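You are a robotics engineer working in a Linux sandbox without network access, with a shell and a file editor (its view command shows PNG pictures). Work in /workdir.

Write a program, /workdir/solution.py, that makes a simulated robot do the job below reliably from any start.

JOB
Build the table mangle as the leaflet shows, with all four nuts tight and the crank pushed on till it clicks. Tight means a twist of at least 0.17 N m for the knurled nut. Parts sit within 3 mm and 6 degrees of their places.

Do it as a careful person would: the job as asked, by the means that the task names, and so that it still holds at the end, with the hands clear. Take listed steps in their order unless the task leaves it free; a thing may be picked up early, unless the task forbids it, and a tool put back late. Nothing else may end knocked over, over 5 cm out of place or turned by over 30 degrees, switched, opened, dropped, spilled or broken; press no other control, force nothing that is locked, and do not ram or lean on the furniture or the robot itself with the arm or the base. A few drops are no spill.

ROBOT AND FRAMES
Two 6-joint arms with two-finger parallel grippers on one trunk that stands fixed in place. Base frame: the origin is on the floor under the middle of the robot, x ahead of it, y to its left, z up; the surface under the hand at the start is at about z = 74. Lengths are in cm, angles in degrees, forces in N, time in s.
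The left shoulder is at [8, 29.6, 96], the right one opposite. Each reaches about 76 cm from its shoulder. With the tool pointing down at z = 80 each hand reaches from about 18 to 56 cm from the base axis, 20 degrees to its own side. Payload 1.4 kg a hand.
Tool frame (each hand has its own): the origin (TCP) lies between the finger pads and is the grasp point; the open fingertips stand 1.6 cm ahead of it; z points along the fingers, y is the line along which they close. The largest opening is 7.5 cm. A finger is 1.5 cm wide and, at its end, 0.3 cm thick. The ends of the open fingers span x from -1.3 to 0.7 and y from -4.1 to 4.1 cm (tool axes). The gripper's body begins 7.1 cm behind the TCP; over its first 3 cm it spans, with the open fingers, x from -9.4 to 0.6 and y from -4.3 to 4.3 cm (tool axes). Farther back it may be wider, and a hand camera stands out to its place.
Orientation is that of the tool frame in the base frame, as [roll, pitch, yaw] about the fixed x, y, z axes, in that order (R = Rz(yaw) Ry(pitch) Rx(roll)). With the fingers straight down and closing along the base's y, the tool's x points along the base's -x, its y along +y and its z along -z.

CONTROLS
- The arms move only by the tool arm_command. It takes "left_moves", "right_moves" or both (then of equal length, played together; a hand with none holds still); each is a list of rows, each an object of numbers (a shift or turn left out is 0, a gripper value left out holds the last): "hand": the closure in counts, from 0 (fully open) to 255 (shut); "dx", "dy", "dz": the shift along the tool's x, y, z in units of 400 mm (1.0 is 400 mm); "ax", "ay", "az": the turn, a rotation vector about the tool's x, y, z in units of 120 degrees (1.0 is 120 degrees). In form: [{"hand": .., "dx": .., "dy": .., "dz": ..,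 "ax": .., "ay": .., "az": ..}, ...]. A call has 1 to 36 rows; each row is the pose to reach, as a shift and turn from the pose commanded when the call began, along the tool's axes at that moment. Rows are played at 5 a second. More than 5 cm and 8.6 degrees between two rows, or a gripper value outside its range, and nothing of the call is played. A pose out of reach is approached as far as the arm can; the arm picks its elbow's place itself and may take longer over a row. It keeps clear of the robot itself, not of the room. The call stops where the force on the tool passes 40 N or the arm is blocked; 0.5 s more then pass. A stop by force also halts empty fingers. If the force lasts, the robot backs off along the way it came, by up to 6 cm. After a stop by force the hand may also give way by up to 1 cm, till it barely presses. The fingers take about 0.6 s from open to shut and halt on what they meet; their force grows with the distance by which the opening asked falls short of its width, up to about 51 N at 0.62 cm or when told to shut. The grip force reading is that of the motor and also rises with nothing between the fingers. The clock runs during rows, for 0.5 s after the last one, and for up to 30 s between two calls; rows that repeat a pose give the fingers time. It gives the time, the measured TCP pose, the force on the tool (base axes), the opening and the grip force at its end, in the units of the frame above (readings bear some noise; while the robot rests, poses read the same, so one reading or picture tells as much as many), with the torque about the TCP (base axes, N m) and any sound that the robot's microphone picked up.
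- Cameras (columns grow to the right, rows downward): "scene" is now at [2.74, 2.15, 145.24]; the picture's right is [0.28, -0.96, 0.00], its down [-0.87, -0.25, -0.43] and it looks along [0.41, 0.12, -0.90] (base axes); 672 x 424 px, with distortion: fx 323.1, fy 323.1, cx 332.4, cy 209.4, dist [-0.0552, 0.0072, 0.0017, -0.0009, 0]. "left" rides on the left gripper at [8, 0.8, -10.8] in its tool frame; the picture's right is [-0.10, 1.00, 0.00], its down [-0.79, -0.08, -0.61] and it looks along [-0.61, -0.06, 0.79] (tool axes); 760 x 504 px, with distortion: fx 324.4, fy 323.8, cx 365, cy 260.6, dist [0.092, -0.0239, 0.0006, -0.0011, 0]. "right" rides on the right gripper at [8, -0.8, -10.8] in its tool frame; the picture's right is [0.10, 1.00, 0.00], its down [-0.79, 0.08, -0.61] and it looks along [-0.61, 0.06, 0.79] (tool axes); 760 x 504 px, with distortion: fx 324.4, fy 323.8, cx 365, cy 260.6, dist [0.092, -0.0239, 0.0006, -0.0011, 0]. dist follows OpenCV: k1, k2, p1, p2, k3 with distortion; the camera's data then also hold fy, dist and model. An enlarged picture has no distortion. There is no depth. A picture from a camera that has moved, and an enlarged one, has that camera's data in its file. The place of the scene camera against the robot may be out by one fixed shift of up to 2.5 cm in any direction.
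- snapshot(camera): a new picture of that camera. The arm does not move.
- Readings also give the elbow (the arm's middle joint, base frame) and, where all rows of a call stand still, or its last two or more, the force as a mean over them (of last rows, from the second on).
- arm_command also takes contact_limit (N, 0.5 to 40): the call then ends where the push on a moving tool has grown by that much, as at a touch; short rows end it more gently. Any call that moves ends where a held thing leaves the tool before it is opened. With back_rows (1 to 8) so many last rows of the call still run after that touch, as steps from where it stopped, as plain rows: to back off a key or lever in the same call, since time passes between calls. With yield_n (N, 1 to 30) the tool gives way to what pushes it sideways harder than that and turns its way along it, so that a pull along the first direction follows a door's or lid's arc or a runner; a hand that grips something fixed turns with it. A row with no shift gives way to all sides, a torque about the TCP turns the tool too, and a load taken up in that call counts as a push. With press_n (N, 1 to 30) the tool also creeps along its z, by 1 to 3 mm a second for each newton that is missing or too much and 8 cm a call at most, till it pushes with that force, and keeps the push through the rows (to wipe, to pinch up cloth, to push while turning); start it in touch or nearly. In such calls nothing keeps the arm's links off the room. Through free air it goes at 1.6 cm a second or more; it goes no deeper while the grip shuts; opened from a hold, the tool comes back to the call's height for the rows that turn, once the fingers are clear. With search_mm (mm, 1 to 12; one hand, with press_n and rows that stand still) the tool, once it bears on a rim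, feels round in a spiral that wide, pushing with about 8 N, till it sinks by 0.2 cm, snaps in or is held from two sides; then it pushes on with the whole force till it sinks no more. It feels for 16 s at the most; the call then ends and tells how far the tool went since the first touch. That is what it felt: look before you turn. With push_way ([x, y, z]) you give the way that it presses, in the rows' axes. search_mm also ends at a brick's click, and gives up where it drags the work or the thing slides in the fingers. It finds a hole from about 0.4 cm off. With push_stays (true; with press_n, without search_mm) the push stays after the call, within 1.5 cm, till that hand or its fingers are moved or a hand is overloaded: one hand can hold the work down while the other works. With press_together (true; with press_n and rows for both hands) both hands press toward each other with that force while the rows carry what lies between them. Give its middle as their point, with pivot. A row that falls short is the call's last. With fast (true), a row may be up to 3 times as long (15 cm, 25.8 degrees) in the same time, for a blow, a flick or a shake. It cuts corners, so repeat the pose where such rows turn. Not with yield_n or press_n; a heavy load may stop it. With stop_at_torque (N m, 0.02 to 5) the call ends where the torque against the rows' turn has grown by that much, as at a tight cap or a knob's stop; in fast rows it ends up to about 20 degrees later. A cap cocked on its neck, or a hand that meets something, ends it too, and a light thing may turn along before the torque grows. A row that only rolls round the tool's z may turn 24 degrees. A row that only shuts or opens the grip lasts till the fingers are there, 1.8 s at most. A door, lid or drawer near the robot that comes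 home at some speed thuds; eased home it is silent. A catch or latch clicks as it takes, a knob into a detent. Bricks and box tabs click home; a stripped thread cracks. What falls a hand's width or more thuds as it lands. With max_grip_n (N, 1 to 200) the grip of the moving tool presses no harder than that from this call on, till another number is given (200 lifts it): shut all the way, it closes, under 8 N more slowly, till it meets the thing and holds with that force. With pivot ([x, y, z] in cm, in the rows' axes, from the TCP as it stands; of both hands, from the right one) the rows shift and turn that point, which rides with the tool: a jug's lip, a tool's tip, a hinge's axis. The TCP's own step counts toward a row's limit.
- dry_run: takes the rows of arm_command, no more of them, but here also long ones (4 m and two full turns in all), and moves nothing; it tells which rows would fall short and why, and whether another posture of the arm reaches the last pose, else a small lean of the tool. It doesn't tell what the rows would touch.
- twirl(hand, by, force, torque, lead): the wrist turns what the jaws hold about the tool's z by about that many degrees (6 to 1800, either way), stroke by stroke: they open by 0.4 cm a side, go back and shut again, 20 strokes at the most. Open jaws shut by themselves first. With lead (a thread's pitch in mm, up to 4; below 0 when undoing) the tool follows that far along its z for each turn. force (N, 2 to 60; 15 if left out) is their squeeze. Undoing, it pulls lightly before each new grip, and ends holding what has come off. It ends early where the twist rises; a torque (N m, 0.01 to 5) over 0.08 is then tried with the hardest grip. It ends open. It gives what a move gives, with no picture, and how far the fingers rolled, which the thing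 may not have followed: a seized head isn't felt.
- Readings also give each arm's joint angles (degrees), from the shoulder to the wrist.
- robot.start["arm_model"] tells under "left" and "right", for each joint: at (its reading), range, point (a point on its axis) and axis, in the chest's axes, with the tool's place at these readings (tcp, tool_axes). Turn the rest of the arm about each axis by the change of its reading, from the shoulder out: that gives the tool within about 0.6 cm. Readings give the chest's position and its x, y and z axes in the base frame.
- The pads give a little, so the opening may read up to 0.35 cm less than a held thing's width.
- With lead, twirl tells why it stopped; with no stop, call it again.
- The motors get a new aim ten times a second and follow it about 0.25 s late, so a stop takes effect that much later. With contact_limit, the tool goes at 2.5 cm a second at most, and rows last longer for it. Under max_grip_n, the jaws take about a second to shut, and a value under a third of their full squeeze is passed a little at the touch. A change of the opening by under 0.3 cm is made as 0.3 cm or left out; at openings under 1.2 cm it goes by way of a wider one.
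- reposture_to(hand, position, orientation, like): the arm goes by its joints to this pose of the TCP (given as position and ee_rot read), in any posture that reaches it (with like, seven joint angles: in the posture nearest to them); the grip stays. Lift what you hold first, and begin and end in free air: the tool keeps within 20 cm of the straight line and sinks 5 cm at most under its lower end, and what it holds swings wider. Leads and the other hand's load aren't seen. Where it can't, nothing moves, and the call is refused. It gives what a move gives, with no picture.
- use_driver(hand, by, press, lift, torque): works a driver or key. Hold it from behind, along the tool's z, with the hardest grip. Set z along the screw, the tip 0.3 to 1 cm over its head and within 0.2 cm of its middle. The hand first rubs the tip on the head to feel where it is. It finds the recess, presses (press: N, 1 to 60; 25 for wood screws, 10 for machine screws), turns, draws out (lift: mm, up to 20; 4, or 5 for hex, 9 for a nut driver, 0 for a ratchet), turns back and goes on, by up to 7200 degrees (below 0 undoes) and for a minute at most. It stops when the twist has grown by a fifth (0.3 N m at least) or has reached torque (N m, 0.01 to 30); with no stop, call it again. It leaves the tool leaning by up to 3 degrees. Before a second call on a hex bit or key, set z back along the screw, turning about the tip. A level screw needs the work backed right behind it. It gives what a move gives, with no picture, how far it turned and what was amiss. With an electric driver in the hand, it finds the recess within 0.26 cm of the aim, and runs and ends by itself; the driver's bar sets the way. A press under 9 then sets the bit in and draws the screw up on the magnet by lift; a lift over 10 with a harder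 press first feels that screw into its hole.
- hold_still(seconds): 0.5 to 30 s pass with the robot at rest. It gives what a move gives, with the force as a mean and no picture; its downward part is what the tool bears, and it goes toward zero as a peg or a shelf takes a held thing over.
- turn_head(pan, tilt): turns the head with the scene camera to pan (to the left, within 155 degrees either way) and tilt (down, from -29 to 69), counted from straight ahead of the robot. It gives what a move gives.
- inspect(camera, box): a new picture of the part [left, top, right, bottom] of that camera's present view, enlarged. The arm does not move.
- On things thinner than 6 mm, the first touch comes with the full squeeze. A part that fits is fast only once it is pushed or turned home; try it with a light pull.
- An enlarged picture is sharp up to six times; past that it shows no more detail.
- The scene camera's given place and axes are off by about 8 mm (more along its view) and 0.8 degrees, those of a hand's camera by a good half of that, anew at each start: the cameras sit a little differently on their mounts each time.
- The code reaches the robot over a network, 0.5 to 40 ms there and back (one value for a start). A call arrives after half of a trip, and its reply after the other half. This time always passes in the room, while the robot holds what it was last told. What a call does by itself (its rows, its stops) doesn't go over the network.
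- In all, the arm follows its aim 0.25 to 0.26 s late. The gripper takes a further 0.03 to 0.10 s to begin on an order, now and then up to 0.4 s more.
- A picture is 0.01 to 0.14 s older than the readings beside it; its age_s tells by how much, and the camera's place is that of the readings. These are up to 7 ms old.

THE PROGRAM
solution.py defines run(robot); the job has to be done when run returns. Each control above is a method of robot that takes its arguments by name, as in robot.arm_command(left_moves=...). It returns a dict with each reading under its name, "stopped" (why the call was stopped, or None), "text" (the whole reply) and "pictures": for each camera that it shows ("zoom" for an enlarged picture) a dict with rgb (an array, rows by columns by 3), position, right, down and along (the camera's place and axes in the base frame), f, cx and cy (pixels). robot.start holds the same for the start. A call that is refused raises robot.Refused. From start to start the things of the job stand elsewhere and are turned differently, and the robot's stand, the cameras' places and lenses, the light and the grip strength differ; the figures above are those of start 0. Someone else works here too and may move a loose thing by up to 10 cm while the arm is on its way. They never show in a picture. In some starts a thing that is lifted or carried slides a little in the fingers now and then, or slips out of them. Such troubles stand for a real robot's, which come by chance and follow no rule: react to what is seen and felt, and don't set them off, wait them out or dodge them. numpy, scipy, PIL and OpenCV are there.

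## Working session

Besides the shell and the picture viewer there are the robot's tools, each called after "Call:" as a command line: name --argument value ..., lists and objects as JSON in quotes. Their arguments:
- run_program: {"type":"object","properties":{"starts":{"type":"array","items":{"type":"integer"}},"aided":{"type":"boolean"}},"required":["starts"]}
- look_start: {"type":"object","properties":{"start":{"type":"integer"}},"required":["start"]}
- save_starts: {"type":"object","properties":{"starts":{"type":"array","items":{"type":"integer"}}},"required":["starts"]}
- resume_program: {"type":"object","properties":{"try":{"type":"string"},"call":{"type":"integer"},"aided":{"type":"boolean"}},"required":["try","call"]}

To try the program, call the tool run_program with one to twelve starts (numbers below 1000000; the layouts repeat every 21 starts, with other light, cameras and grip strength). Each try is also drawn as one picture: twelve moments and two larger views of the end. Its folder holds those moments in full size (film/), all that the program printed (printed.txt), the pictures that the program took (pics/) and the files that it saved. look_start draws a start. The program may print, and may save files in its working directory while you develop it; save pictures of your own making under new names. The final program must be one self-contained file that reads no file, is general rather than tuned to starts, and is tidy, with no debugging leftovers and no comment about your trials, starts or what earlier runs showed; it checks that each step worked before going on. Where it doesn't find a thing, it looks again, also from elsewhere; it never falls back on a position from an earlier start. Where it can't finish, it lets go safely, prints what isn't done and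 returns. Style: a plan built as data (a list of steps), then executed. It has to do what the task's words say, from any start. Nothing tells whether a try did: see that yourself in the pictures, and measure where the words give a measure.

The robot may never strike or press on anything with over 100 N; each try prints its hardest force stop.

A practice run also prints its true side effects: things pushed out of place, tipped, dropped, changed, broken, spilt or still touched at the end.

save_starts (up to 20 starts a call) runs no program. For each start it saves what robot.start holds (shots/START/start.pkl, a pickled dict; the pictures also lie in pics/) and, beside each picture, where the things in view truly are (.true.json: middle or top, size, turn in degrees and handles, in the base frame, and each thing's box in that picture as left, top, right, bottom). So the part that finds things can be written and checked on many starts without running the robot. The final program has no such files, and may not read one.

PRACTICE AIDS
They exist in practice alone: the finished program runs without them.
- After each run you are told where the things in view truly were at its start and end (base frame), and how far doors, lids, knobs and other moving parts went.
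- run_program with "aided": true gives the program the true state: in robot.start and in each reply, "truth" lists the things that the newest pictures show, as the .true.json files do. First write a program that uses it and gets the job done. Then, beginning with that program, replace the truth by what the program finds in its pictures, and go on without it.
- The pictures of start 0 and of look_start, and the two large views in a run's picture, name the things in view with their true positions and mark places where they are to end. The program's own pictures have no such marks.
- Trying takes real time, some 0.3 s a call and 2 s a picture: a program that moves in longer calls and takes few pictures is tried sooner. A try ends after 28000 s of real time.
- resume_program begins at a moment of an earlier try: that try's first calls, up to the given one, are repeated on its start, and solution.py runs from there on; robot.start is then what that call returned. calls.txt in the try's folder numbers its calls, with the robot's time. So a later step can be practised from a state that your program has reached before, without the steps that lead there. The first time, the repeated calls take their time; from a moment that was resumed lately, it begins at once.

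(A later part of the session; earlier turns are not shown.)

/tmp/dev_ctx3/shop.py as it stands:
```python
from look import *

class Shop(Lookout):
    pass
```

```bash
cd /workdir/dev; cat move.py
```

```text
from shop import *

# ---------------------------------------------------------------- moving things over the table

GYRATION, FRAME_FRICTION, RUN_UP = 13., 24., 6.
FINGERTIP = np.array([0.25, 0, 1.47])
STRIDES = 2 * np.exp(1j * np.radians(np.arange(0, 360, 15)))
LANE = Shape([box(-16.5, 16.5, -10.5, 10.5, 0, 8)])
FOOTPRINT = np.vstack([line_of(a, b, 1.6)[1:] for loop in [rounded(14.95, 7.43, 2)[::3]] for a, b in zip(loop, np.roll(loop, 1, 0))] +
                      [[(x, y) for x in (-13.3, -11.7, 11.7, 13.3) for y in (-9.4, 9.4)]]) @ (1, 1j)
HOLDS = np.array([x + 1j * y for x in (CHEEK, -CHEEK) for y in (2.4, -2.4, BOARD_PEG, -BOARD_PEG)])
HOLD_OF_GRIP = np.abs((FRAME.grips[:, :2, 3] @ (1, 1j))[:, None] - HOLDS).argmin(1)
CROSS = [(0, 0), (1, 0), (-1, 0), (0, 1), (0, -1)]
PLAYS = {RAIL: (0.06, 0.06, 0.04), BOARD: (0.06, 0.06, 0.04), DRIVE_ROLLER: (0.4, 0.06, 0.06), TOP_ROLLER: (0.4, 0.06, 0.06)}
MOVABLE = {RAIL: 1.5, PAN: 2.5, BOARD: 3., CRANK: 4., WOOD: 1., BRASS: 1., SPRING: 1., NUT: 1.}


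def dragged(middle, facing, hold, step):
    """The frame after a short drag by one of its points. Places and directions on the table are complex numbers."""
    lever = facing * hold
    turn = np.exp(1j * (step * lever.conj()).imag / (GYRATION ** 2 + np.abs(lever) ** 2))
    return middle + step + lever * (1 - turn), facing * turn


def drag_force(lever, step):
    """The force that makes the frame follow such a drag."""
    spin_rate = (step * lever.conj()).imag / (GYRATION ** 2 + np.abs(lever) ** 2)
    slide = step - 1j * spin_rate * lever
    return FRAME_FRICTION * slide / np.hypot(np.abs(slide), GYRATION * spin_rate)


def frame_pose(middle, facing):
    return on_table([middle.real, middle.imag, np.angle(facing, deg=True)])


def discomfort(middle, facing):
    """How badly a place of the frame suits the work of the left arm on it."""
    out = middle - foot('left')[:2] @ (1, 1j)
    studs = np.abs(out[..., None] + facing[..., None] * HOLDS[[0, 1, 4, 5]])
    skew = np.abs((facing * out.conj()).real) / np.abs(out)
    return ((np.maximum(0, studs - 40) / 6) ** 2 + (np.maximum(0, 26 - studs) / 3) ** 2).sum(-1) + (np.maximum(0, np.abs(out) - 37) / 3) ** 2 + (skew / 0.45) ** 2


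@lru_cache(None)
def frame_grip_table(side):
    """For each hold, distance and heading of the frame, the grips that an arm can take, as bits."""
    distance, angle = np.meshgrid(np.arange(90.), np.radians(np.arange(0, 360, 5)), indexing='ij')
    F = np.tile(np.eye(4), distance.shape + (1, 1))
    F[..., :3, :3], F[..., 0, 3], F[..., 1:3, 3] = spin(2, angle), foot(side)[0] + distance, (foot(side)[1], TABLE)
    table = np.zeros((len(HOLDS),) + distance.shape, np.int64)
    for g, hold in enumerate(HOLD_OF_GRIP):
        table[hold] |= (solve_joints(side, F @ FRAME.grips[g])[1] > 9) << np.sum(HOLD_OF_GRIP[:g] == hold)
    return table


def frame_grips_at(middle, facing, hold):
    """The grips, as bits, that the arms can take on a hold of the frame."""
    bits = 0
    for side in SIDES:
        out = middle - foot(side)[:2] @ (1, 1j)
        angle = np.round(np.angle(facing / out, deg=True) / 5).astype(int) % 72
        bits = bits << 30 | frame_grip_table(side)[hold, np.minimum(89, np.round(np.abs(out)).astype(int)), angle]
    return bits


def fingertip_poses(points, directions, rng):
    """Tool poses with the shut fingertips at some points and along some directions, rolled at random."""
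    z = unit(directions)
    x = unit(np.cross(z, rng.normal(size=z.shape)))
    T = np.tile(np.eye(4), (len(z), 1, 1))
    T[:, :3, :3] = np.stack([x, np.cross(z, x), z], -1)
    T[:, :3, 3] = points - T[:, :3, :3] @ FINGERTIP
    return T


class Drag:
    """A straight pull on a hold of the frame, with the places that the frame passes."""

    def __init__(self, middle, facing, hold, way, count):
        self.hold, self.way, self.step, self.places = hold, way, STRIDES[way], [(middle, facing)]
        for _ in range(count):
            self.places.append(dragged(*self.places[-1], HOLDS[hold], self.step))
        self.poses = np.array([frame_pose(*place) for place in self.places])


class Mover(Shop):
    """Drags the frame, and whatever else is out of reach, to where the hands can work."""

    def side_view(self, *things):
        """Pictures (one or none) of the frame and some things from the scene camera, its pose fitted to the frame."""
        frame = self.frame
        view = self.scene_view(np.vstack([apply(t.T, t.shape.corners) for t in (frame, *things)]), 1.5, 0.)
        score, known = 0., self.frame_in_scene
        if np.less(gap(known, frame.T), (1.5, 3)).all():
            score, T, _ = best_fit([view], frame.shape, [known], stiffness(0.5, 0.6), 0.1, self.cover(frame), fine=0.05)
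        if score < 0.45:
            starts = [on_table(level(frame.T)) @ shift(a, b) for a in (-0.7, 0, 0.7) for b in (-0.7, 0, 0.7)]
            score, T, _ = best_fit([view], frame.shape, starts, stiffness(0.8, 1.), 0.3, self.cover(frame), 3, 0.05)
        trace('side', score, untwist(inv(frame.T) @ T) * UNITS)  #DEV
        if score < 0.3:
            return []
        self.frame_in_scene, view.T = T, frame.T @ inv(T) @ view.T
        return [view]

    def see_frame(self, views, spread, side=(), arm=None, without=None):
        """Brings the frame's pose up to date as a hand's camera sees it. Returns how well the pictures bear it out.

        The large parts on the frame count as well, and so do the arm's fingers and their load, which a side view shows."""
        frame, bundle, centre = self.frame, Bundle(), shift(*self.frame.shape.centre)
        hold = stiffness((spread, spread, 0.1 + spread / 3), (0.2 + spread, 0.2 + spread, 0.2 + 2 * spread), centre)
        anchor = shift(*frame.centre[:2], TABLE) @ turn_z(level(frame.T)[2]) if spread > 0.2 else frame.T
        body = bundle.add(0, anchor, hold, frame.shape, self.cover(frame))
        bundle.places[body] = frame.T
        for thing in self.things:
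            if thing.place is not None and thing.kind in PLAYS and thing is not without:
                bundle.add(body, thing.place, stiffness(PLAYS[thing.kind], 0.25), thing.shape, self.cover(thing))
        for view in views:
            bundle.carry(view, 0)
        for view in side:
            bundle.carry(view, bundle.add(body, np.eye(4), stiffness(0.15, 0.3, centre)))
        if arm:
            things = [(t.shape, t.T, 0.05) for t in self.things if t.place is not None or t in (frame, arm.held)]
            fingers_body = bundle.add(0, views[0].tool, stiffness(0.08, 0.3), hand(arm.opening)[0], things, side)
            if arm.held:
                slide = 0.06 if arm.held.kind is SPRING else 0.25
                held = bundle.add(fingers_body, between_pads(arm.in_hand, arm.grip), self.hold_of(arm, slide, 20 * slide), arm.held.shape, self.cover(arm.held))
                bundle.places[held] = arm.in_hand
        bundle.watch(160)
        first, fits = bundle.places, []
        starts = [anchor @ shift(a * spread, b * spread) for a, b in CROSS] if spread > 0.2 else [frame.T]
        for start in starts:
            bundle.arrange(first[:body] + [start] + first[body + 1:])
            bundle.fit(np.geomspace(max(0.2, 1.5 * spread), 0.12, 3))
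            fits.append((bundle.merit(0.04), bundle.places))
        bundle.arrange(max(fits, key=lambda f: f[0])[1])
        bundle.watch(500)
        bundle.fit((0.1, 0.07))
        T = bundle.pose(body)
        score = bundle.share(0.04, [sight for sight in bundle.sights if (sight[0] == body or bundle.ties[sight[0]][0] == body) != (sight[2] in side)])
        trace('frame', score, untwist(inv(frame.T) @ T) * UNITS, 'merits', np.array([f[0] for f in fits]), view=views[0], items=[(s[1], bundle.pose(s[0])) for s in bundle.sights if s[2] is views[0]])  #DEV
        for view in side: trace('sided', view=view, items=[(s[1], bundle.pose(s[0])) for s in bundle.sights if s[2] is view])  #DEV
        if score > 0.25:
            self.set_frame(T)
            if arm and arm.held:
                arm.held.T = bundle.pose(held)
                arm.in_hand = inv(views[0].tool) @ arm.held.T
        return score

    def chart(self, things, margin):
        """For each cell of the table, as bits, which of some things lie within a margin; the last bit is for all else."""
        cells = np.stack(np.meshgrid(*map(np.arange, CELLS), indexing='ij'), -1) * CELL + CORNER
        fixed = [(t.shape, t.T) for t in self.things if t not in things and t is not self.frame]
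        chart = ((Relief(fixed).under(cells, margin) > TABLE + 0.1) | (inset(self.outline, cells) < margin - 1)) << len(things)
        for bit, thing in enumerate(things):
            heights = np.zeros(CELLS, np.float32)
            stamp(heights, thing.shape, thing.T)
            chart |= (cv2.dilate(heights, disc(margin / CELL)) > 0) << bit
        return chart

    def frame_ways(self, banned, fixed, thrift):
        """The best series of drags for the frame, and the things that lie in its way.

        Some first drags are banned, some things are fixed, and a gain of less than thrift is not worth a drag."""
        things = [t for t in self.of_kind(*MOVABLE) if t not in fixed]
        prices, hard, soft = [MOVABLE[t.kind] for t in things], self.chart(things, 0.3), self.chart(things, 1.4)

        def met(chart, middle, facing):
            points = middle[..., None] + facing[..., None] * FOOTPRINT
            return np.bitwise_or.reduce(chart[cell_of(np.stack([points.real, points.imag], -1))], -1)

        def price(bits):
            return sum(p * (bits >> bit & 1) for bit, p in enumerate(prices))

        middle, facing = (self.frame.T[:2, [3, 0]].T @ (1, 1j))[:, None]
        hold = np.arange(len(HOLDS))[:, None]
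        best, close = (discomfort(middle, facing)[0] - thrift, [], 0), met(soft, middle, facing) & ~(1 << len(things))
        costs, struck, ways = np.zeros(1), np.zeros(1, int), [[]]
        for depth in range(6):
            m, f, cost, bits = (a[:, None, None] + np.zeros((len(HOLDS), len(STRIDES)), a.dtype) for a in (middle, facing, costs, struck))
            grips, layers = frame_grips_at(m, f, hold), []
            cost += 0.5 + 0.1 * (np.abs(HOLDS.imag) < 5)[:, None]
            for k in banned * (depth == 0):
                cost[0][k] = np.inf
            for _ in range(11):
                m, f = dragged(m, f, HOLDS[hold], STRIDES)
                grips = grips & frame_grips_at(m, f, hold)
                pushing = np.maximum(0, -(STRIDES / (f * HOLDS[hold].real)).real * CHEEK / 2)
                live = np.nonzero((grips > 0) & np.isfinite(cost))
                touched, near = met(hard, m[live], f[live]), met(soft, m[live], f[live])
                bits, cost, before = bits.copy(), np.full(cost.shape, np.inf), cost[live]
                bits[live] |= touched | near & ~close
                cost[live] = np.where(touched >> len(things), np.inf, before + 0.04 + 0.15 * pushing[live] + 0.6 * (near >> len(things)) + 0.2 * (near & close > 0))
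                layers.append((m, f, cost, bits))
            m, f, cost, bits = map(np.array, zip(*layers))
            live = np.nonzero(np.isfinite(cost))
            m, f, cost, bits = m[live], f[live], cost[live], bits[live]
            total = cost + price(bits) + discomfort(m, f)
            cells = np.c_[m.real / 3, m.imag / 3, np.angle(f) * 6].round()[np.argsort(total)]
            chosen = np.argsort(total)[np.sort(np.unique(cells, axis=0, return_index=True)[1])[:300]]
            if not len(chosen):
                break
            ways = [ways[b] + [(middle[b], facing[b], h, d, n + 1)] for n, b, h, d in np.transpose(live)[chosen]]
            middle, facing, costs, struck = m[chosen], f[chosen], cost[chosen], bits[chosen]
            best = min(best, (total[chosen[0]], ways[0], struck[0]), key=lambda b: b[0])
        trace('ways', best[0], len(best[1]))  #DEV
        return [Drag(*drag) for drag in best[1]], [t for bit, t in enumerate(things) if best[2] >> bit & 1]

    def grip_for(self, drag):
        """The arm and the number of the grip that suit a drag best, or None."""
        options, around, whole = [], self.relief(self.frame), self.relief()
        for arm in self.arms:
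            for g in np.nonzero(HOLD_OF_GRIP == drag.hold)[0]:
                tools, opening = drag.poses @ FRAME.grips[g], FRAME.widths[g] + FRAME.spare
                q, room = arm.joints(np.concatenate([tools[[0, -1]] @ shift(z=-RUN_UP), tools]))
                if room.min() > 3 and not arm.shuns(tools[0]) and arm.free(q[0], whole, opening, shy=False):
                    if arm.free(q, around, opening, 0.4, shy=False).all():
                        options.append((FRAME.costs[g] + 0.3 * max(0, 15 - room.min()), arm, g))
        return min(options, key=lambda o: o[0])[1:] if options else None

    def drag_frame(self, drag, arm, g):
        """Grips the frame and pulls it along."""
        frame, grip, width = self.frame, FRAME.grips[g], FRAME.widths[g]
        arm.shunned.append(frame.T @ grip)
        self.go(arm, frame.T @ grip @ shift(z=-RUN_UP), width + FRAME.spare)
        self.follow_frame(arm, 0.8)
        arm.reach(frame.T @ grip @ shift(z=-3))
        self.follow_frame(arm, 0.2)
        arrived = arm.feel(frame.T @ grip)
        if arrived:
            arm.close(200)
        trace('frame grip', arm.side, g, arm['width'], untwist(inv(frame.T @ grip) @ arm.T) * UNITS, np.array(arm['wrist_force']))  #DEV
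        if arrived and abs(arm['width'] + 0.1 - width) < 0.5:
            arm.shunned.pop()
            start, held, share = frame.T @ inv(drag.poses[0]), inv(frame.T) @ arm.T, 0.85
            for (_, facing), T in zip(drag.places, start @ drag.poses):
                force = share * drag_force(facing * HOLDS[drag.hold], drag.step)
                stopped = arm.push(T @ held, np.array([force.real, force.imag, 0]))
                trace('drag', force.real, force.imag, np.array(arm['wrist_force']), np.array(arm['torque']), arm['width'], (arm.T - T @ held)[:3, 3], rvec(arm.T @ inv(T @ held)) * 57.3, *frame_truth(self, T))  #DEV
                share = np.clip(share + 0.06 * ((T @ held - arm.T)[:2, 3] @ (1, 1j) / drag.step).real, 0.5, 1.2)
                if stopped or gap(arm.T, T @ held)[0] > 3 or arm['width'] < width - 0.7:
                    break
            for _ in range(2):
                arm.push(arm.T, 0 * UP)
            self.set_frame(on_table(level(arm.T @ inv(held))))
        else:
            arm.commanded = arm.measured
        arm.open(width + FRAME.spare)
        arm.withdraw(arm.aim @ shift(z=-RUN_UP))
        arm.settle()
        self.follow_frame(arm, 1.5)
        trace('dragged', level(frame.T) - level(drag.poses[-1]), *frame_truth(self, frame.T))  #DEV

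    def follow_frame(self, arm, spread):
        if self.see_frame([arm.look()], spread) < 0.3:
            raise Astray('the frame is not where it was')
        self.set_frame(on_table(level(self.frame.T)) if spread > 1 else self.frame.T)

    def nudge_ways(self, thing):
        """Free straight slides of a thing, those first after which it is best to be gripped."""
        around, points, ways = self.relief(thing), apply(thing.T, thing.kind.skin), []
        for direction in section(circle(1, n=18), 2, 0):
            for length in range(1, 15):
                moved = points + length * direction
                if (around.under(moved, min(1.2, 0.2 * length)) > moved[:, 2] + 0.3).any() or inset(self.outline, moved).min() < min(0, length - 6):
                    break
                if length in (4, 8, 14):
                    cost = self.taking_cost(thing, shift(*length * direction) @ thing.T, around)
                    distance = min(np.linalg.norm((moved.mean(0) - foot(side))[:2]) for side in SIDES)
                    ways.append((min(cost, 9.) + abs(distance - 38) / 4, length * direction))
        return [way for _, way in sorted(ways, key=lambda w: w[0])]

    def hook_for(self, thing, slide, n=60000):
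        """The cost, the arm and the tool's pose with which the shut fingertips best slide a thing some way."""
        u, options, direction = self.rng.uniform, [], unit(slide)
        alone, around, whole = Relief([(thing.shape, thing.T)]), self.relief(thing), self.relief()
        across, rim = np.cross(UP, direction), apply(thing.T, thing.kind.skin)
        tips = rim[self.rng.integers(len(rim), size=n)] - direction * u(0.5, 4.5, (n, 1))
        tips[:, 2] = around.under(tips, 0.6) + u(0.35, 1.4, n)
        tips = tips[tips[:, 2] > alone.under(tips, 0.4)]
        for arm in self.arms:
            n, outward = len(tips), np.radians(heading(thing.centre - foot(arm.side)))
            lean = np.radians(u(0, 68, n))
            swing = outward + u(-1, 1, n) * np.interp(lean, (0.4, 0.9), (np.pi, 0.4))
            T = fingertip_poses(tips, np.c_[np.sin(lean) * np.cos(swing), np.sin(lean) * np.sin(swing), -np.cos(lean)], self.rng)
            T = T[arm.joints(T)[1] > 2][:2500]
            q, room = arm.joints(np.array([T, raised(T, 3), *(shift(*slide * share) @ T for share in (0.5, 1.2))]))
            ok = np.nonzero(room.min(0) > 1.8)[0]
            ok = ok[arm.free(q[0, ok], whole, 0, 0.15, shy=False)]
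            ok = ok[arm.free(q[2:, ok], around, 0, 0.1, shy=False).all(0)]
            points = apply(shift(*2 * direction) @ T[ok], hand(0)[1])
            bite = (alone.under(points, 0.1) - points[..., 2]).clip(0) * (hand(0)[1][:, 2] > -2)
            offset = np.abs(((points - rim.mean(0)) @ across * bite).sum(1)) / (bite.sum(1) + 1e-9)
            cost = (5 * offset / thing.shape.radius + 0.5 / (bite.max(1, initial=0) + 1e-9) + 2 * (1 + T[ok, 2, 2]) +
                    0.1 * np.maximum(0, 10 - room[:, ok].min(0)))
            options += [(c, arm, U) for c, U in zip(cost, T[ok]) if c < 8]
        return min(options, key=lambda o: o[0], default=(np.inf, None, None))

    def nudge(self, thing):
        """Slides a thing that cannot be gripped to a better place with the shut fingertips."""
        options = []
        for rank, slide in enumerate(self.nudge_ways(thing)):
            cost, arm, T = self.hook_for(thing, slide)
            options += [(cost + 0.2 * rank, arm, T, slide)] if arm else []
            if len(options) == 4:
                break
        if not options:
            self.lose(thing)
            raise NoGrip(f'the {thing.kind.name} is out of reach')
        cost, arm, T, slide = min(options, key=lambda o: o[0])
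        trace('nudge', thing.kind.name, cost, arm.side, slide, T[:3, 3] - thing.centre, T[:3, 2])  #DEV
        hook = inv(thing.T) @ T
        self.go(arm, raised(T, 3), 0.)
        self.confirm(arm, thing)
        T = pose(T, apply(thing.T, hook[:3, 3]))
        T = next(U for U in (shift(*unit(slide) * k) @ T for k in np.arange(0, 3, 0.1)) if arm.joints(raised(U, 2))[1] > 1)
        arm.sag = np.zeros(6)
        arm.reach(raised(T, 1.5))
        if arm.feel(T):
            arm.feel(shift(*slide * 1.15) @ raised(T, 0.1 - min(0.7, apply(T, FINGERTIP)[2] - self.ground(T[:3, 3])[2] - 0.35)), limit=25.)
        trace('nudged', (arm.T - T)[:3, 3], np.array(arm['wrist_force']))  #DEV
        thing.T = shift(*(arm.T - T)[:2, 3] * 0.85) @ thing.T
        arm.withdraw(raised(arm.T, 5))
        self.lose(thing, arm)

    def taking_cost(self, thing, T, relief):
        """What the best grip on a thing would cost if it lay at some pose."""
        station = Station(thing.kind, T, self.arms, relief)
        for k in range(len(self.arms)):
            station.check(k)
        return station.taking().min()

    def fetch(self, things, goals):
        """Like bring, but a thing that no hand can take is nudged."""
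        try:
            return self.bring(things, goals)
        except NoGrip:
            stuck = [t for t in things if t in self.things and not np.isfinite(self.taking_cost(t, t.T, self.relief(t)))]
            if stuck:
                self.nudge(stuck[self.rng.integers(len(stuck))])
            raise

    def clear_away(self, thing, keep_off):
        """Sets a thing down somewhere off some shapes."""
        relief = self.relief(thing)
        stops = [Station(thing.kind, T, self.arms, relief, cost=c) for c, T in self.free_poses(thing, keep_off)]
        if not stops:
            raise NoGrip(f'there is no room to set the {thing.kind.name} aside')
        arm, _, T = self.fetch([thing], stops)
        self.put(arm, T)

    def place_frame(self):
        """Clears the way and drags the frame till it stands where the arms can work on it."""
        banned, fixed, count, thrift = [], [], len(self.things), 0.3
        for _ in range(40):
            if len(self.things) < count:
                self.take_stock(PARTS)
            count = len(self.things)
            drags, things = self.frame_ways(banned, fixed, thrift)
            trace('way', [(int(d.hold), int(np.angle(d.step, deg=True)), 2 * len(d.poses) - 2) for d in drags], [t.kind.name for t in things])  #DEV
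            if not drags:
                return
            drag, choice = drags[0], self.grip_for(drags[0])
            if things:
                thing = min(things, key=lambda t: t.shape.radius)
                try:
                    self.clear_away(thing, [(LANE, T) for drag in drags for T in drag.poses[::-2]])
                except NoGrip:
                    fixed.append(thing)
            elif choice:
                self.drag_frame(drag, *choice)
                banned, thrift = [], thrift + 0.15
            else:
                banned.append((drag.hold, drag.way if sum(hold == drag.hold for hold, _ in banned) < 2 else slice(None)))
```

```bash
cd /workdir/dev; cat shop.py space.py
```

```text
from look import *

# ---------------------------------------------------------------- taking and putting

UP = np.array([0., 0, 1])
REGRIP_COST, TIPPED_COST, SHUNNED_COST, BLIND_COST = 6., 1.5, 4., 4.
LIFTING = np.array([shift(z=height) for height in (0, 1.5, 3.5, 6)])


def lean_of(T):
    """How far tools lean forward about their closing line."""
    return np.degrees(np.arctan2(-T[..., 2, 0], -T[..., 2, 2]))


def off_table(T):
    """Tools turned back into the leans that keep the hand off the table."""
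    excess = lean_of(T) - np.clip(lean_of(T), -30, 50)
    out = np.array(T)
    out[..., :3, :3] = T[..., :3, :3] @ spin(1, np.radians(excess))
    return out, np.abs(excess)


def over(T, height):
    """The tool's pose above a grip, in the plane of the pads."""
    return shift(*unit(UP - T[2, 1] * T[:3, 1]) * height) @ T


def between_pads(in_hand, grip):
    """The nearest pose in the hand that the pads allow: that of the grip but for a slide and a swing."""
    return twist(untwist(in_hand @ grip) * (1, 0, 1, 0, 1, 0)) @ inv(grip)


class Station:
    """A pose of a part, and what each turn and grip costs each arm there; infinite where it cannot be used."""

    def __init__(self, kind, T, arms, relief, motions=LIFTING, spare=None, loose=True, cost=0.):
        self.kind, self.T, self.arms, self.relief = kind, T, arms, relief
        self.openings = np.minimum(FULL_OPENING, kind.widths + (spare or kind.spare))
        tools = T @ kind.turns[:, None] @ kind.grips
        tools, self.tipped = off_table(tools) if loose else (tools, np.zeros(tools.shape[:2]))
        roll, lean = np.abs(tools[..., 2, 1]), np.abs(lean_of(tools))
        self.usable = (self.tipped < (20 if kind.small else 3)) & (roll < 0.55) & (lean < 51)
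        self.paths = motions[:, None] @ tools[self.usable]
        self.paths[..., 2, 3] += self.tipped[self.usable] / 50
        base = (cost + kind.costs / 2 + (lean / 25) ** 2 + 8 * roll + TIPPED_COST * (self.tipped > 3))[self.usable]
        self.costs, self.checked = np.full((len(arms),) + roll.shape, np.inf), [False] * len(arms)
        for costs, arm in zip(self.costs, arms):
            room = arm.joints(self.paths[[0, *range(3, len(motions))]])[1].min(0, initial=99)
            cramped = (0.25 if loose else 0.7) * np.maximum(0, 12 - room)
            costs[self.usable] = np.where(room > 2.5, base + cramped + SHUNNED_COST * arm.shuns(self.paths[0]), np.inf)

    def check(self, k):
        """Rules out the grips with which an arm would touch something."""
        arm, costs = self.arms[k], self.costs[k][self.usable]
        openings = np.broadcast_to(self.openings, self.usable.shape)[self.usable]
        for opening in np.unique(openings):
            index = np.nonzero(np.isfinite(costs) & (openings == opening))[0]
            q = arm.joints(self.paths[:, index])[0]
            for margin, cost in ((0., np.inf), (0.15, 0.8), (0.4, 0.3)):
                costs[index[~arm.free(q, self.relief, opening, margin, shy=False).all(0)]] += cost
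        eyes = (self.paths[-1] @ arm.mount)[:, :3, 3]
        costs += BLIND_COST * ROBOT_BODY.blocks(apply(self.T, self.kind.shape.centre) + 0 * eyes, eyes, 0.5)
        self.costs[k][self.usable], self.checked[k] = costs, True

    def taking(self):
        return np.where(self.tipped > 3, np.inf, self.costs)


def cheapest(stations, extra=0.):
    """The station, and the numbers of the arm, the turn and the grip, that cost least."""
    while True:
        station = min(stations, key=lambda s: (s.costs + extra).min())
        k, turn, g = np.unravel_index(np.argmin(station.costs + extra), station.costs.shape)
        if not np.isfinite((station.costs + extra)[k, turn, g]):
            raise NoGrip(f'no pose of the hand suits the {station.kind.name}')
        if station.checked[k]:
            return station, k, turn, g
        station.check(k)


def cheapest_legs(start, stops, goals):
    """Carries (arm's number, grip, from, to) from the start to one of the goals, by way of at most three stops."""
    while True:
        layers, totals = [[start]], []
        lying, back = np.zeros(1), []
        for _ in range(4 if stops else 1):
            held = lying[:, None, None] + np.array([s.taking().min(1) for s in layers[-1]])
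            done = held.min(0) + np.array([s.costs.min(1) for s in goals])
            totals.append((done.min(), len(layers), np.unravel_index(np.argmin(done), done.shape)))
            back.append(held.argmin(0))
            if stops:
                put = (held.min(0) + np.array([s.costs.min(1) for s in stops])).reshape(len(stops), -1)
                lying = put.min(1) + REGRIP_COST
                back.append(np.array(np.unravel_index(put.argmin(1), held.shape[1:])).T)
                layers.append(stops)
        total, count, (index, k, g) = min(totals, key=lambda t: t[0])
        if not np.isfinite(total):
            return None, total
        legs, end = [], goals[index]
        for n in reversed(range(count)):
            index = back[2 * n][k, g]
            legs.insert(0, (k, g, layers[n][index], end))
            if n:
                end, (k, g) = stops[index], back[2 * n - 1][index]
        unchecked = [(s, k) for k, _, *ends in legs for s in ends if not s.checked[k]]
        if not unchecked:
            return legs, total
        unchecked[0][0].check(unchecked[0][1])


class Shop(Lookout):
    """Takes things up and puts them down."""

    def pictured(self, arm, thing, spare):
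        return arm.look(apply(thing.T, thing.shape.corners), spare)

    def refine(self, thing, views, spread):
        """Brings the pose of a thing that lies still up to date."""
        steps = np.arange(-2, 3) * spread / 2
        hold = stiffness((spread, spread, 0.2), (1.2, 1.2, 8 * spread + 1), pose(thing.T[:3, :3].T, thing.shape.centre))
        starts = [shift(a, b) @ thing.T for a in steps for b in steps] if spread > 0.3 else [thing.T]
        score, T, _ = best_fit(views, thing.shape, starts, hold, max(0.1, spread / 3), self.cover(thing), 4, 0.04, thing.T)
        trace('refine', thing.kind.name, score, T[:3, 3] - thing.T[:3, 3], gap(T, thing.T)[1], view=views[0], items=[(thing.shape, T)])  #DEV
        thing.T = at_height(views[0], thing.shape, T, thing.centre[2]) if thing.kind is SPRING else T
        return score

    def lose(self, thing, arm=None):
        """Strikes a thing off the map, and looks for it from where an arm stands."""
        self.things.remove(thing)
        self.seen &= np.linalg.norm((self.grid - thing.centre)[..., :2], axis=-1) > 14 + thing.shape.radius
        self.last_place, self.dropped = thing.centre, thing.kind.small and self.in_frame(thing)
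        if arm and thing.kind.small:
            arm.open(FULL_OPENING)
            self.take_in(self.scan(arm.look(), self.ground(thing.centre), arm.tint, detail=13),
                         lambda point: self.scan(arm.look(point[None], 3.5), point, arm.tint), 35)

    def rival(self, scan, thing):
        """The small part that a scan shows best near a thing, or None."""
        found = self.identify(scan, thing.kind.paint, thing.centre, 1., 4)
        for point in scan.blobs(thing.kind.paint):
            if 0.8 < np.linalg.norm((point - thing.centre)[:2]) < 3.5 and not (found and found.score > 0.5):
                found = max(found, self.identify(scan, thing.kind.paint, point, 1., 4), key=lambda t: t.score if t else 0)
        return found

    def confirm(self, arm, thing):
        """Looks closely at a loose thing. Raises Trouble if it does not lie as the map had it."""
        kind, before = thing.kind, thing.T
        view = self.pictured(arm, thing, 2.5)
        scan = self.scan(view, thing.centre, arm.tint, thing, detail=28 if kind.small else 18)
        thing.score, shown = self.refine(thing, [view], 0.8 if kind.small else 1.), 1.
        if not self.in_frame(thing):
            thing.score, shown = scan.agreement(kind, thing.T, 0.04 if kind.small else 0.07)
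            found = self.rival(scan, thing) if kind.small and shown > 0.5 else None
            trace('confirm', kind.name, thing.score, shown, *([found.kind.name, found.score, likeness(kind, found.T, thing.T)] if found else []))  #DEV
            if found and found.score > max(0.25, thing.score + 0.03):
                if kind is WOOD and found.T[:3, 2] @ before[:3, 2] < -0.5:
                    found.T = found.T @ TURNED_OVER
                T = found.kind.nearest(found.T, before)
                if found.kind is not kind or gap(T, before)[1] > 14:
                    self.things[self.things.index(thing)] = found
                    raise Trouble(f'the {kind.name} lies otherwise than it seemed')
                thing.score, thing.T = found.score, T
                self.refine(thing, [view], 0.2)
        if shown < 0.2:
            thing.T = before
        elif thing.score < 0.28:
            thing.T = before
            self.lose(thing, arm)
            raise Trouble(f'the {kind.name} is no longer where it was')
        elif likeness(kind, thing.T, before) > (2 if kind.small else 2.5):
            raise Trouble(f'the {kind.name} has been moved')
        elif kind is WOOD and shown > 0.8 and seat_misread(view, thing.T):
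            thing.T = thing.T @ TURNED_OVER
            raise Trouble(f'the seat of the {kind.name} is on its other face')

    def check_grip(self, arm):
        """Raises Trouble if the held thing has left the fingers."""
        if arm['width'] < arm.width - 0.6:
            thing, arm.held = arm.held, None
            thing.T = arm.T @ arm.in_hand
            self.lose(thing, arm)
            raise Trouble(f'the {thing.kind.name} has slipped out of the fingers')

    def take(self, arm, thing, grip, width):
        """Grips a thing after looking at it again, and lifts it."""
        kind = thing.kind
        self.go(arm, over(thing.T @ grip, 6), width + kind.spare)
        self.confirm(arm, thing)
        arm.reach(over(thing.T @ grip, 2.2))
        before, view = thing.T, self.pictured(arm, thing, 0.8)
        if len(in_sight(view, thing.shape, thing.T)[0]) > 40 and self.refine(thing, [view], 0.15) < 0.3:
            thing.T = before
            arm.withdraw(over(arm.aim, 4))
            self.lose(thing, arm)
            raise Trouble(f'the {kind.name} has been moved')
        if not arm.feel(thing.T @ grip) or gap(arm.T, thing.T @ grip)[0] > 0.6:
            arm.shunned.append(thing.T @ grip)
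            arm.commanded = arm.measured
            arm.withdraw(over(arm.aim, 6))
            raise Trouble(f'the fingers met something on their way round the {kind.name}')
        arm.close(kind.force)
        trace('gripped', kind.name, arm['width'], arm['finger_force'], untwist(inv(thing.T @ grip) @ arm.T) * UNITS)  #DEV
        if abs(arm['width'] + 0.1 - width) > 0.4:
            arm.open(width + kind.spare)
            arm.withdraw(over(arm.aim, 6))
            raise Trouble(f'the fingers did not close on the {kind.name}')
        arm.held, arm.grip, arm.width, arm.in_hand = thing, grip, arm['width'], between_pads(inv(arm.T) @ thing.T, grip)
        arm.withdraw(over(arm.aim, 4))
        self.check_grip(arm)

    def hold_of(self, arm, slide, swing):
        """What is known of a held thing's pose: the pads fix it but for a slide and a swing between them."""
        return stiffness((slide, 0.04, slide), (0.6, swing, 0.6), inv(arm.in_hand))

    def see_held(self, arm, views, slide):
        """Measures how a thing lies in the fingers. Returns whether it was made out."""
        thing, T = arm.held, views[0].tool
        steps = np.arange(-1, 2) if slide > 0.2 else [0]
        swings = np.arange(-2, 3) * 6 * slide if slide > (0.6 if thing.kind is SPRING else 0.2) else [0]
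        in_hand = between_pads(arm.in_hand, arm.grip) if slide > 0.2 else arm.in_hand
        starts = [T @ shift(a * slide, 0, b * slide) @ turn_y(c) @ in_hand for a in steps for b in steps for c in swings]
        hold = self.hold_of(arm, slide, 0.3 if thing.kind is SPRING else 20 * slide)
        score, U, _ = best_fit(views, thing.shape, starts, hold, max(0.06, slide / 3), self.cover(thing), 5, 0.035, T @ in_hand)
        trace('held', thing.kind.name, score, untwist(inv(T) @ U @ arm.grip) * UNITS, view=views[-1], items=[(thing.shape, U), (self.frame.shape, self.frame.T)])  #DEV
        if score < (0.45 if slide < 0.2 else 0.38 if slide < 1 else 0.25):
            return False
        if thing.kind is SPRING:
            U = at_height(views[0], thing.shape, U, apply(T @ arm.in_hand, thing.shape.centre)[2])
        thing.T, arm.in_hand = U, inv(T) @ U
        return True

    def put(self, arm, T):
        """Sets the held thing down at a pose on the table."""
        thing = arm.held
        for height in (4, 0):
            goals = [off_table(U)[0] for U in (T @ inv(arm.in_hand), *between(T @ inv(arm.in_hand), T @ arm.grip, 9., 5.))]
            goals = [raised(U, height + TABLE + 0.03 - apply(U @ arm.in_hand, thing.shape.corners)[:, 2].min()) for U in goals]
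            goal = next((U for U in goals if arm.joints(U)[1] > 1), goals[-1])
            if height:
                self.go(arm, goal)
                self.check_grip(arm)
                thing.T = arm.T @ arm.in_hand
                views = [self.pictured(arm, thing, 2.)]
                any(self.see_held(arm, views, slide) for slide in (0.4, 1.2))
        arm.feel(goal)
        thing.T, arm.held = T, None
        arm.open(arm.width + thing.kind.spare)
        arm.withdraw(over(arm.aim, 6))

    def put_down(self, arm):
        """Sets the held thing down on the nearest bare spot that suits the grip."""
        thing, relief = arm.held, self.relief()
        thing.T = arm.T @ arm.in_hand
        others = np.full((2, 1, len(thing.kind.grips)), np.inf)
        others[self.arms.index(arm), :, np.argmin(np.abs(thing.kind.grips - arm.grip).sum((1, 2)))] = 0
        stop, _, turn, _ = cheapest([Station(thing.kind, T, self.arms, relief, cost=c) for c, T in self.free_poses(thing)], others)
        self.put(arm, stop.T @ thing.kind.turns[turn])

    def free_poses(self, thing, keep_off=(), count=420):
        """Poses in which a thing could be set down on bare table within reach, each with a cost."""
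        kind, relief = thing.kind, Relief([(t.shape, t.T) for t in self.things if t is not thing] + list(keep_off))
        spots = self.grid[inset(self.outline, self.grid) > 3][::2]
        left, right = (np.interp(np.linalg.norm((spots - foot(side))[:, :2], axis=-1), (19, 25, 45, 56), (0, 1, 1, 0))
                       for side in SIDES)
        spots, ease = spots[left + right > 0], (left + right + 6 * left * right)[left + right > 0]
        lying = [turn_z(yaw) @ rest for rest in kind.stands for yaw in kind.yaws(rest, 30)]
        poses = []
        for R in lying:
            points = spots[:, None] + apply(R, kind.skin[::1 + len(kind.skin) // 90]) * (1, 1, 0)
            room = sum((relief.under(points, margin) < TABLE + 0.05).all(1) for margin in (1.4, 3., 5.))
            weight = ease * room ** 2 * (inset(self.outline, points).min(1) > 1.5)
            for k in np.argsort(self.rng.exponential(size=len(spots)) / (weight + 1e-9))[:min(60, count // len(lying))]:
                if weight[k]:
                    poses.append((0.4 * (3 - room[k]) + np.linalg.norm(spots[k] - thing.centre) / 80, shift(*spots[k]) @ R))
        return poses

    def legs_for(self, things, goals):
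        """The thing that is best got to one of some stations, and its carries."""
        starts = [Station(t.kind, t.T, self.arms, self.relief(t)) for t in things]
        ways = [cheapest_legs(start, [], goals) for start in starts]
        for k, (thing, start) in enumerate(zip(things, starts)):
            if min(cost for _, cost in ways) > REGRIP_COST + 1 and np.isfinite(start.taking()).any():
                stops = [Station(thing.kind, T, self.arms, start.relief, cost=c) for c, T in self.free_poses(thing)]
                ways[k] = cheapest_legs(start, stops, goals)
        k = int(np.argmin([cost for _, cost in ways]))
        if ways[k][0] is None:
            raise NoGrip(f'no grip is to be had on the {things[0].kind.name}')
        return things[k], starts[k], *ways[k]

    def bring(self, things, goals):
        """Gets one of some things into a hand with a grip that suits one of some stations, regripping if need be.

        Returns the arm, the station and the pose that the thing is to have there."""
        kind = things[0].kind
        for _ in range(7):
            thing, start, legs, cost = self.legs_for(things, goals)
            k, g, _, end = legs[0]
            arm, grip, width = self.arms[k], kind.grips[g], kind.widths[g]
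            thing.T = thing.T @ kind.turns[np.argmin(start.taking()[k, :, g])]
            T = end.T @ kind.turns[np.argmin(end.costs[k, :, g])]
            trace('legs', kind.name, len(legs), cost, arm.side, 'leans', lean_of(thing.T @ grip), lean_of(T @ grip), thing.centre, T[:3, 3])  #DEV
            self.take(arm, thing, grip, width)
            if len(legs) == 1:
                return arm, end, T
            self.put(arm, T)
            things = [thing]
        raise Trouble(f'the {kind.name} does not come to lie as it should')
from parts import *

# ---------------------------------------------------------------- free space

CELL, CORNER, CELLS = 0.2, np.array([-40., -90.]), (720, 1040)
ROBOT_BODY = Shape([box(-4, 16, -42, 42, 79, 85)] + [cone(2, foot(side)[:2], 4.5, 4.5, 85, 99) for side in SIDES])
ROBOT_NECK = Shape([cone(2, (0, 0), 5, 5, 85, 152)])


def cell_of(X):
    ij = np.round((X[..., :2] - CORNER) / CELL).astype(int)
    return np.clip(ij[..., 0], 0, CELLS[0] - 1), np.clip(ij[..., 1], 0, CELLS[1] - 1)


def stamp(heights, shape, T):
    """Raises a height map to the top of a shape."""
    for solid in shape.solids:
        corners = apply(T, solid.corners)
        (i0, i1), (j0, j1) = cell_of(np.array([corners.min(0) - CELL, corners.max(0) + CELL]))
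        x, y = np.ogrid[i0:i1 + 1, j0:j1 + 1]
        top, bottom = np.inf, -np.inf
        for a, b, c, d in solid.planes @ inv(T):
            z = (CELL / 2 * math.hypot(a, b) - d - a * (x * CELL + CORNER[0]) - b * (y * CELL + CORNER[1]))
            if c >= 0:
                top = np.minimum(top, z / max(c, 1e-6))
            else:
                bottom = np.maximum(bottom, z / min(c, -1e-6))
        top = np.where(top >= bottom, np.minimum(top, corners[:, 2].max()), 0)
        heights[i0:i1 + 1, j0:j1 + 1] = np.maximum(heights[i0:i1 + 1, j0:j1 + 1], top)


def disc(radius):
    n = int(radius + 0.5)
    return (np.hypot(*np.ogrid[-n:n + 1, -n:n + 1]) <= radius + 0.3).astype(np.uint8)


class Relief:
    """Height map of the table, the robot's trunk and some shapes."""

    def __init__(self, items):
        self.heights = np.full(CELLS, TABLE, np.float32)
        for shape, T in items + [(ROBOT_BODY, np.eye(4)), (ROBOT_NECK, np.eye(4))]:
            stamp(self.heights, shape, T)
        self._swollen = {}

    def under(self, X, radius):
        """The greatest height within a radius of each point."""
        pool = 1 if radius < 1.5 else 4
        if radius not in self._swollen:
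            heights = self.heights.reshape(CELLS[0] // pool, pool, -1, pool).max((1, 3))
            self._swollen[radius] = cv2.dilate(heights, disc(radius / CELL / pool))
        i, j = cell_of(X)
        return self._swollen[radius][i // pool, j // pool]

    def clear(self, X, radius, above=None):
        """Whether balls about the points (last but one axis) all stay above the relief."""
        return (X[..., 2] - (radius if above is None else above) > self.under(X, radius)).all(-1)


def line_of(a, b, pace):
    """Steps from a to b, both included, none longer than pace in any coordinate."""
    return np.linspace(a, b, max(1, math.ceil(np.max(np.abs(b - a) / pace))) + 1)


def find_route(a, b, free, pace, spread, rng, tries=500):
    """Corners of a short route from a to b along which free holds, or None."""
    def open_between(p, q):
        steps = line_of(p, q, pace)[1:-1]
        return not len(steps) or (free(steps[::3]).all() and free(steps).all())

    def length(route):
        return np.linalg.norm(np.diff(route, axis=0) / pace, axis=1).sum()

    if open_between(a, b):
        return [a, b]
    trees = [([a], [0]), ([b], [0])]
    for n in range(tries):
        centres = a + rng.uniform(-0.1, 1.1, (24, 1)) * (b - a)
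        samples = centres + rng.normal(size=centres.shape) * spread * (0.3 + min(1.5, n / 60))
        samples = samples[free(samples)]
        if not len(samples):
            continue
        joined = []
        for nodes, parents in trees:
            nearest = np.argsort(np.linalg.norm((np.array(nodes) - samples[0]) / pace, axis=1))[:2]
            parent = next((k for k in nearest if open_between(nodes[k], samples[0])), None)
            if parent is not None:
                nodes.append(samples[0])
                parents.append(parent)
                branch, k = [samples[0]], parent
                while k:
                    branch, k = branch + [nodes[k]], parents[k]
                joined.append(branch + [nodes[0]])
        if len(joined) == 2:
            route = joined[0][::-1] + joined[1][1:]
            break
    else:
        return None
    for _ in range(40):
        if len(route) == 2:
            break
        k = rng.integers(1, len(route) - 1)
        middle = route[k] + rng.uniform(0.1, 0.6) * (route[k - 1] + rng.uniform() * (route[k + 1] - route[k - 1]) - route[k])
        for shorter in (route[:k] + route[k + 1:], route[:k] + [middle] + route[k + 1:]):
            changed = shorter[k - 1:k + 1 + len(shorter) - len(route) + 1]
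            if length(shorter) < length(route) and all(map(open_between, changed, changed[1:])):
                route = shorter
                break
    return route
```

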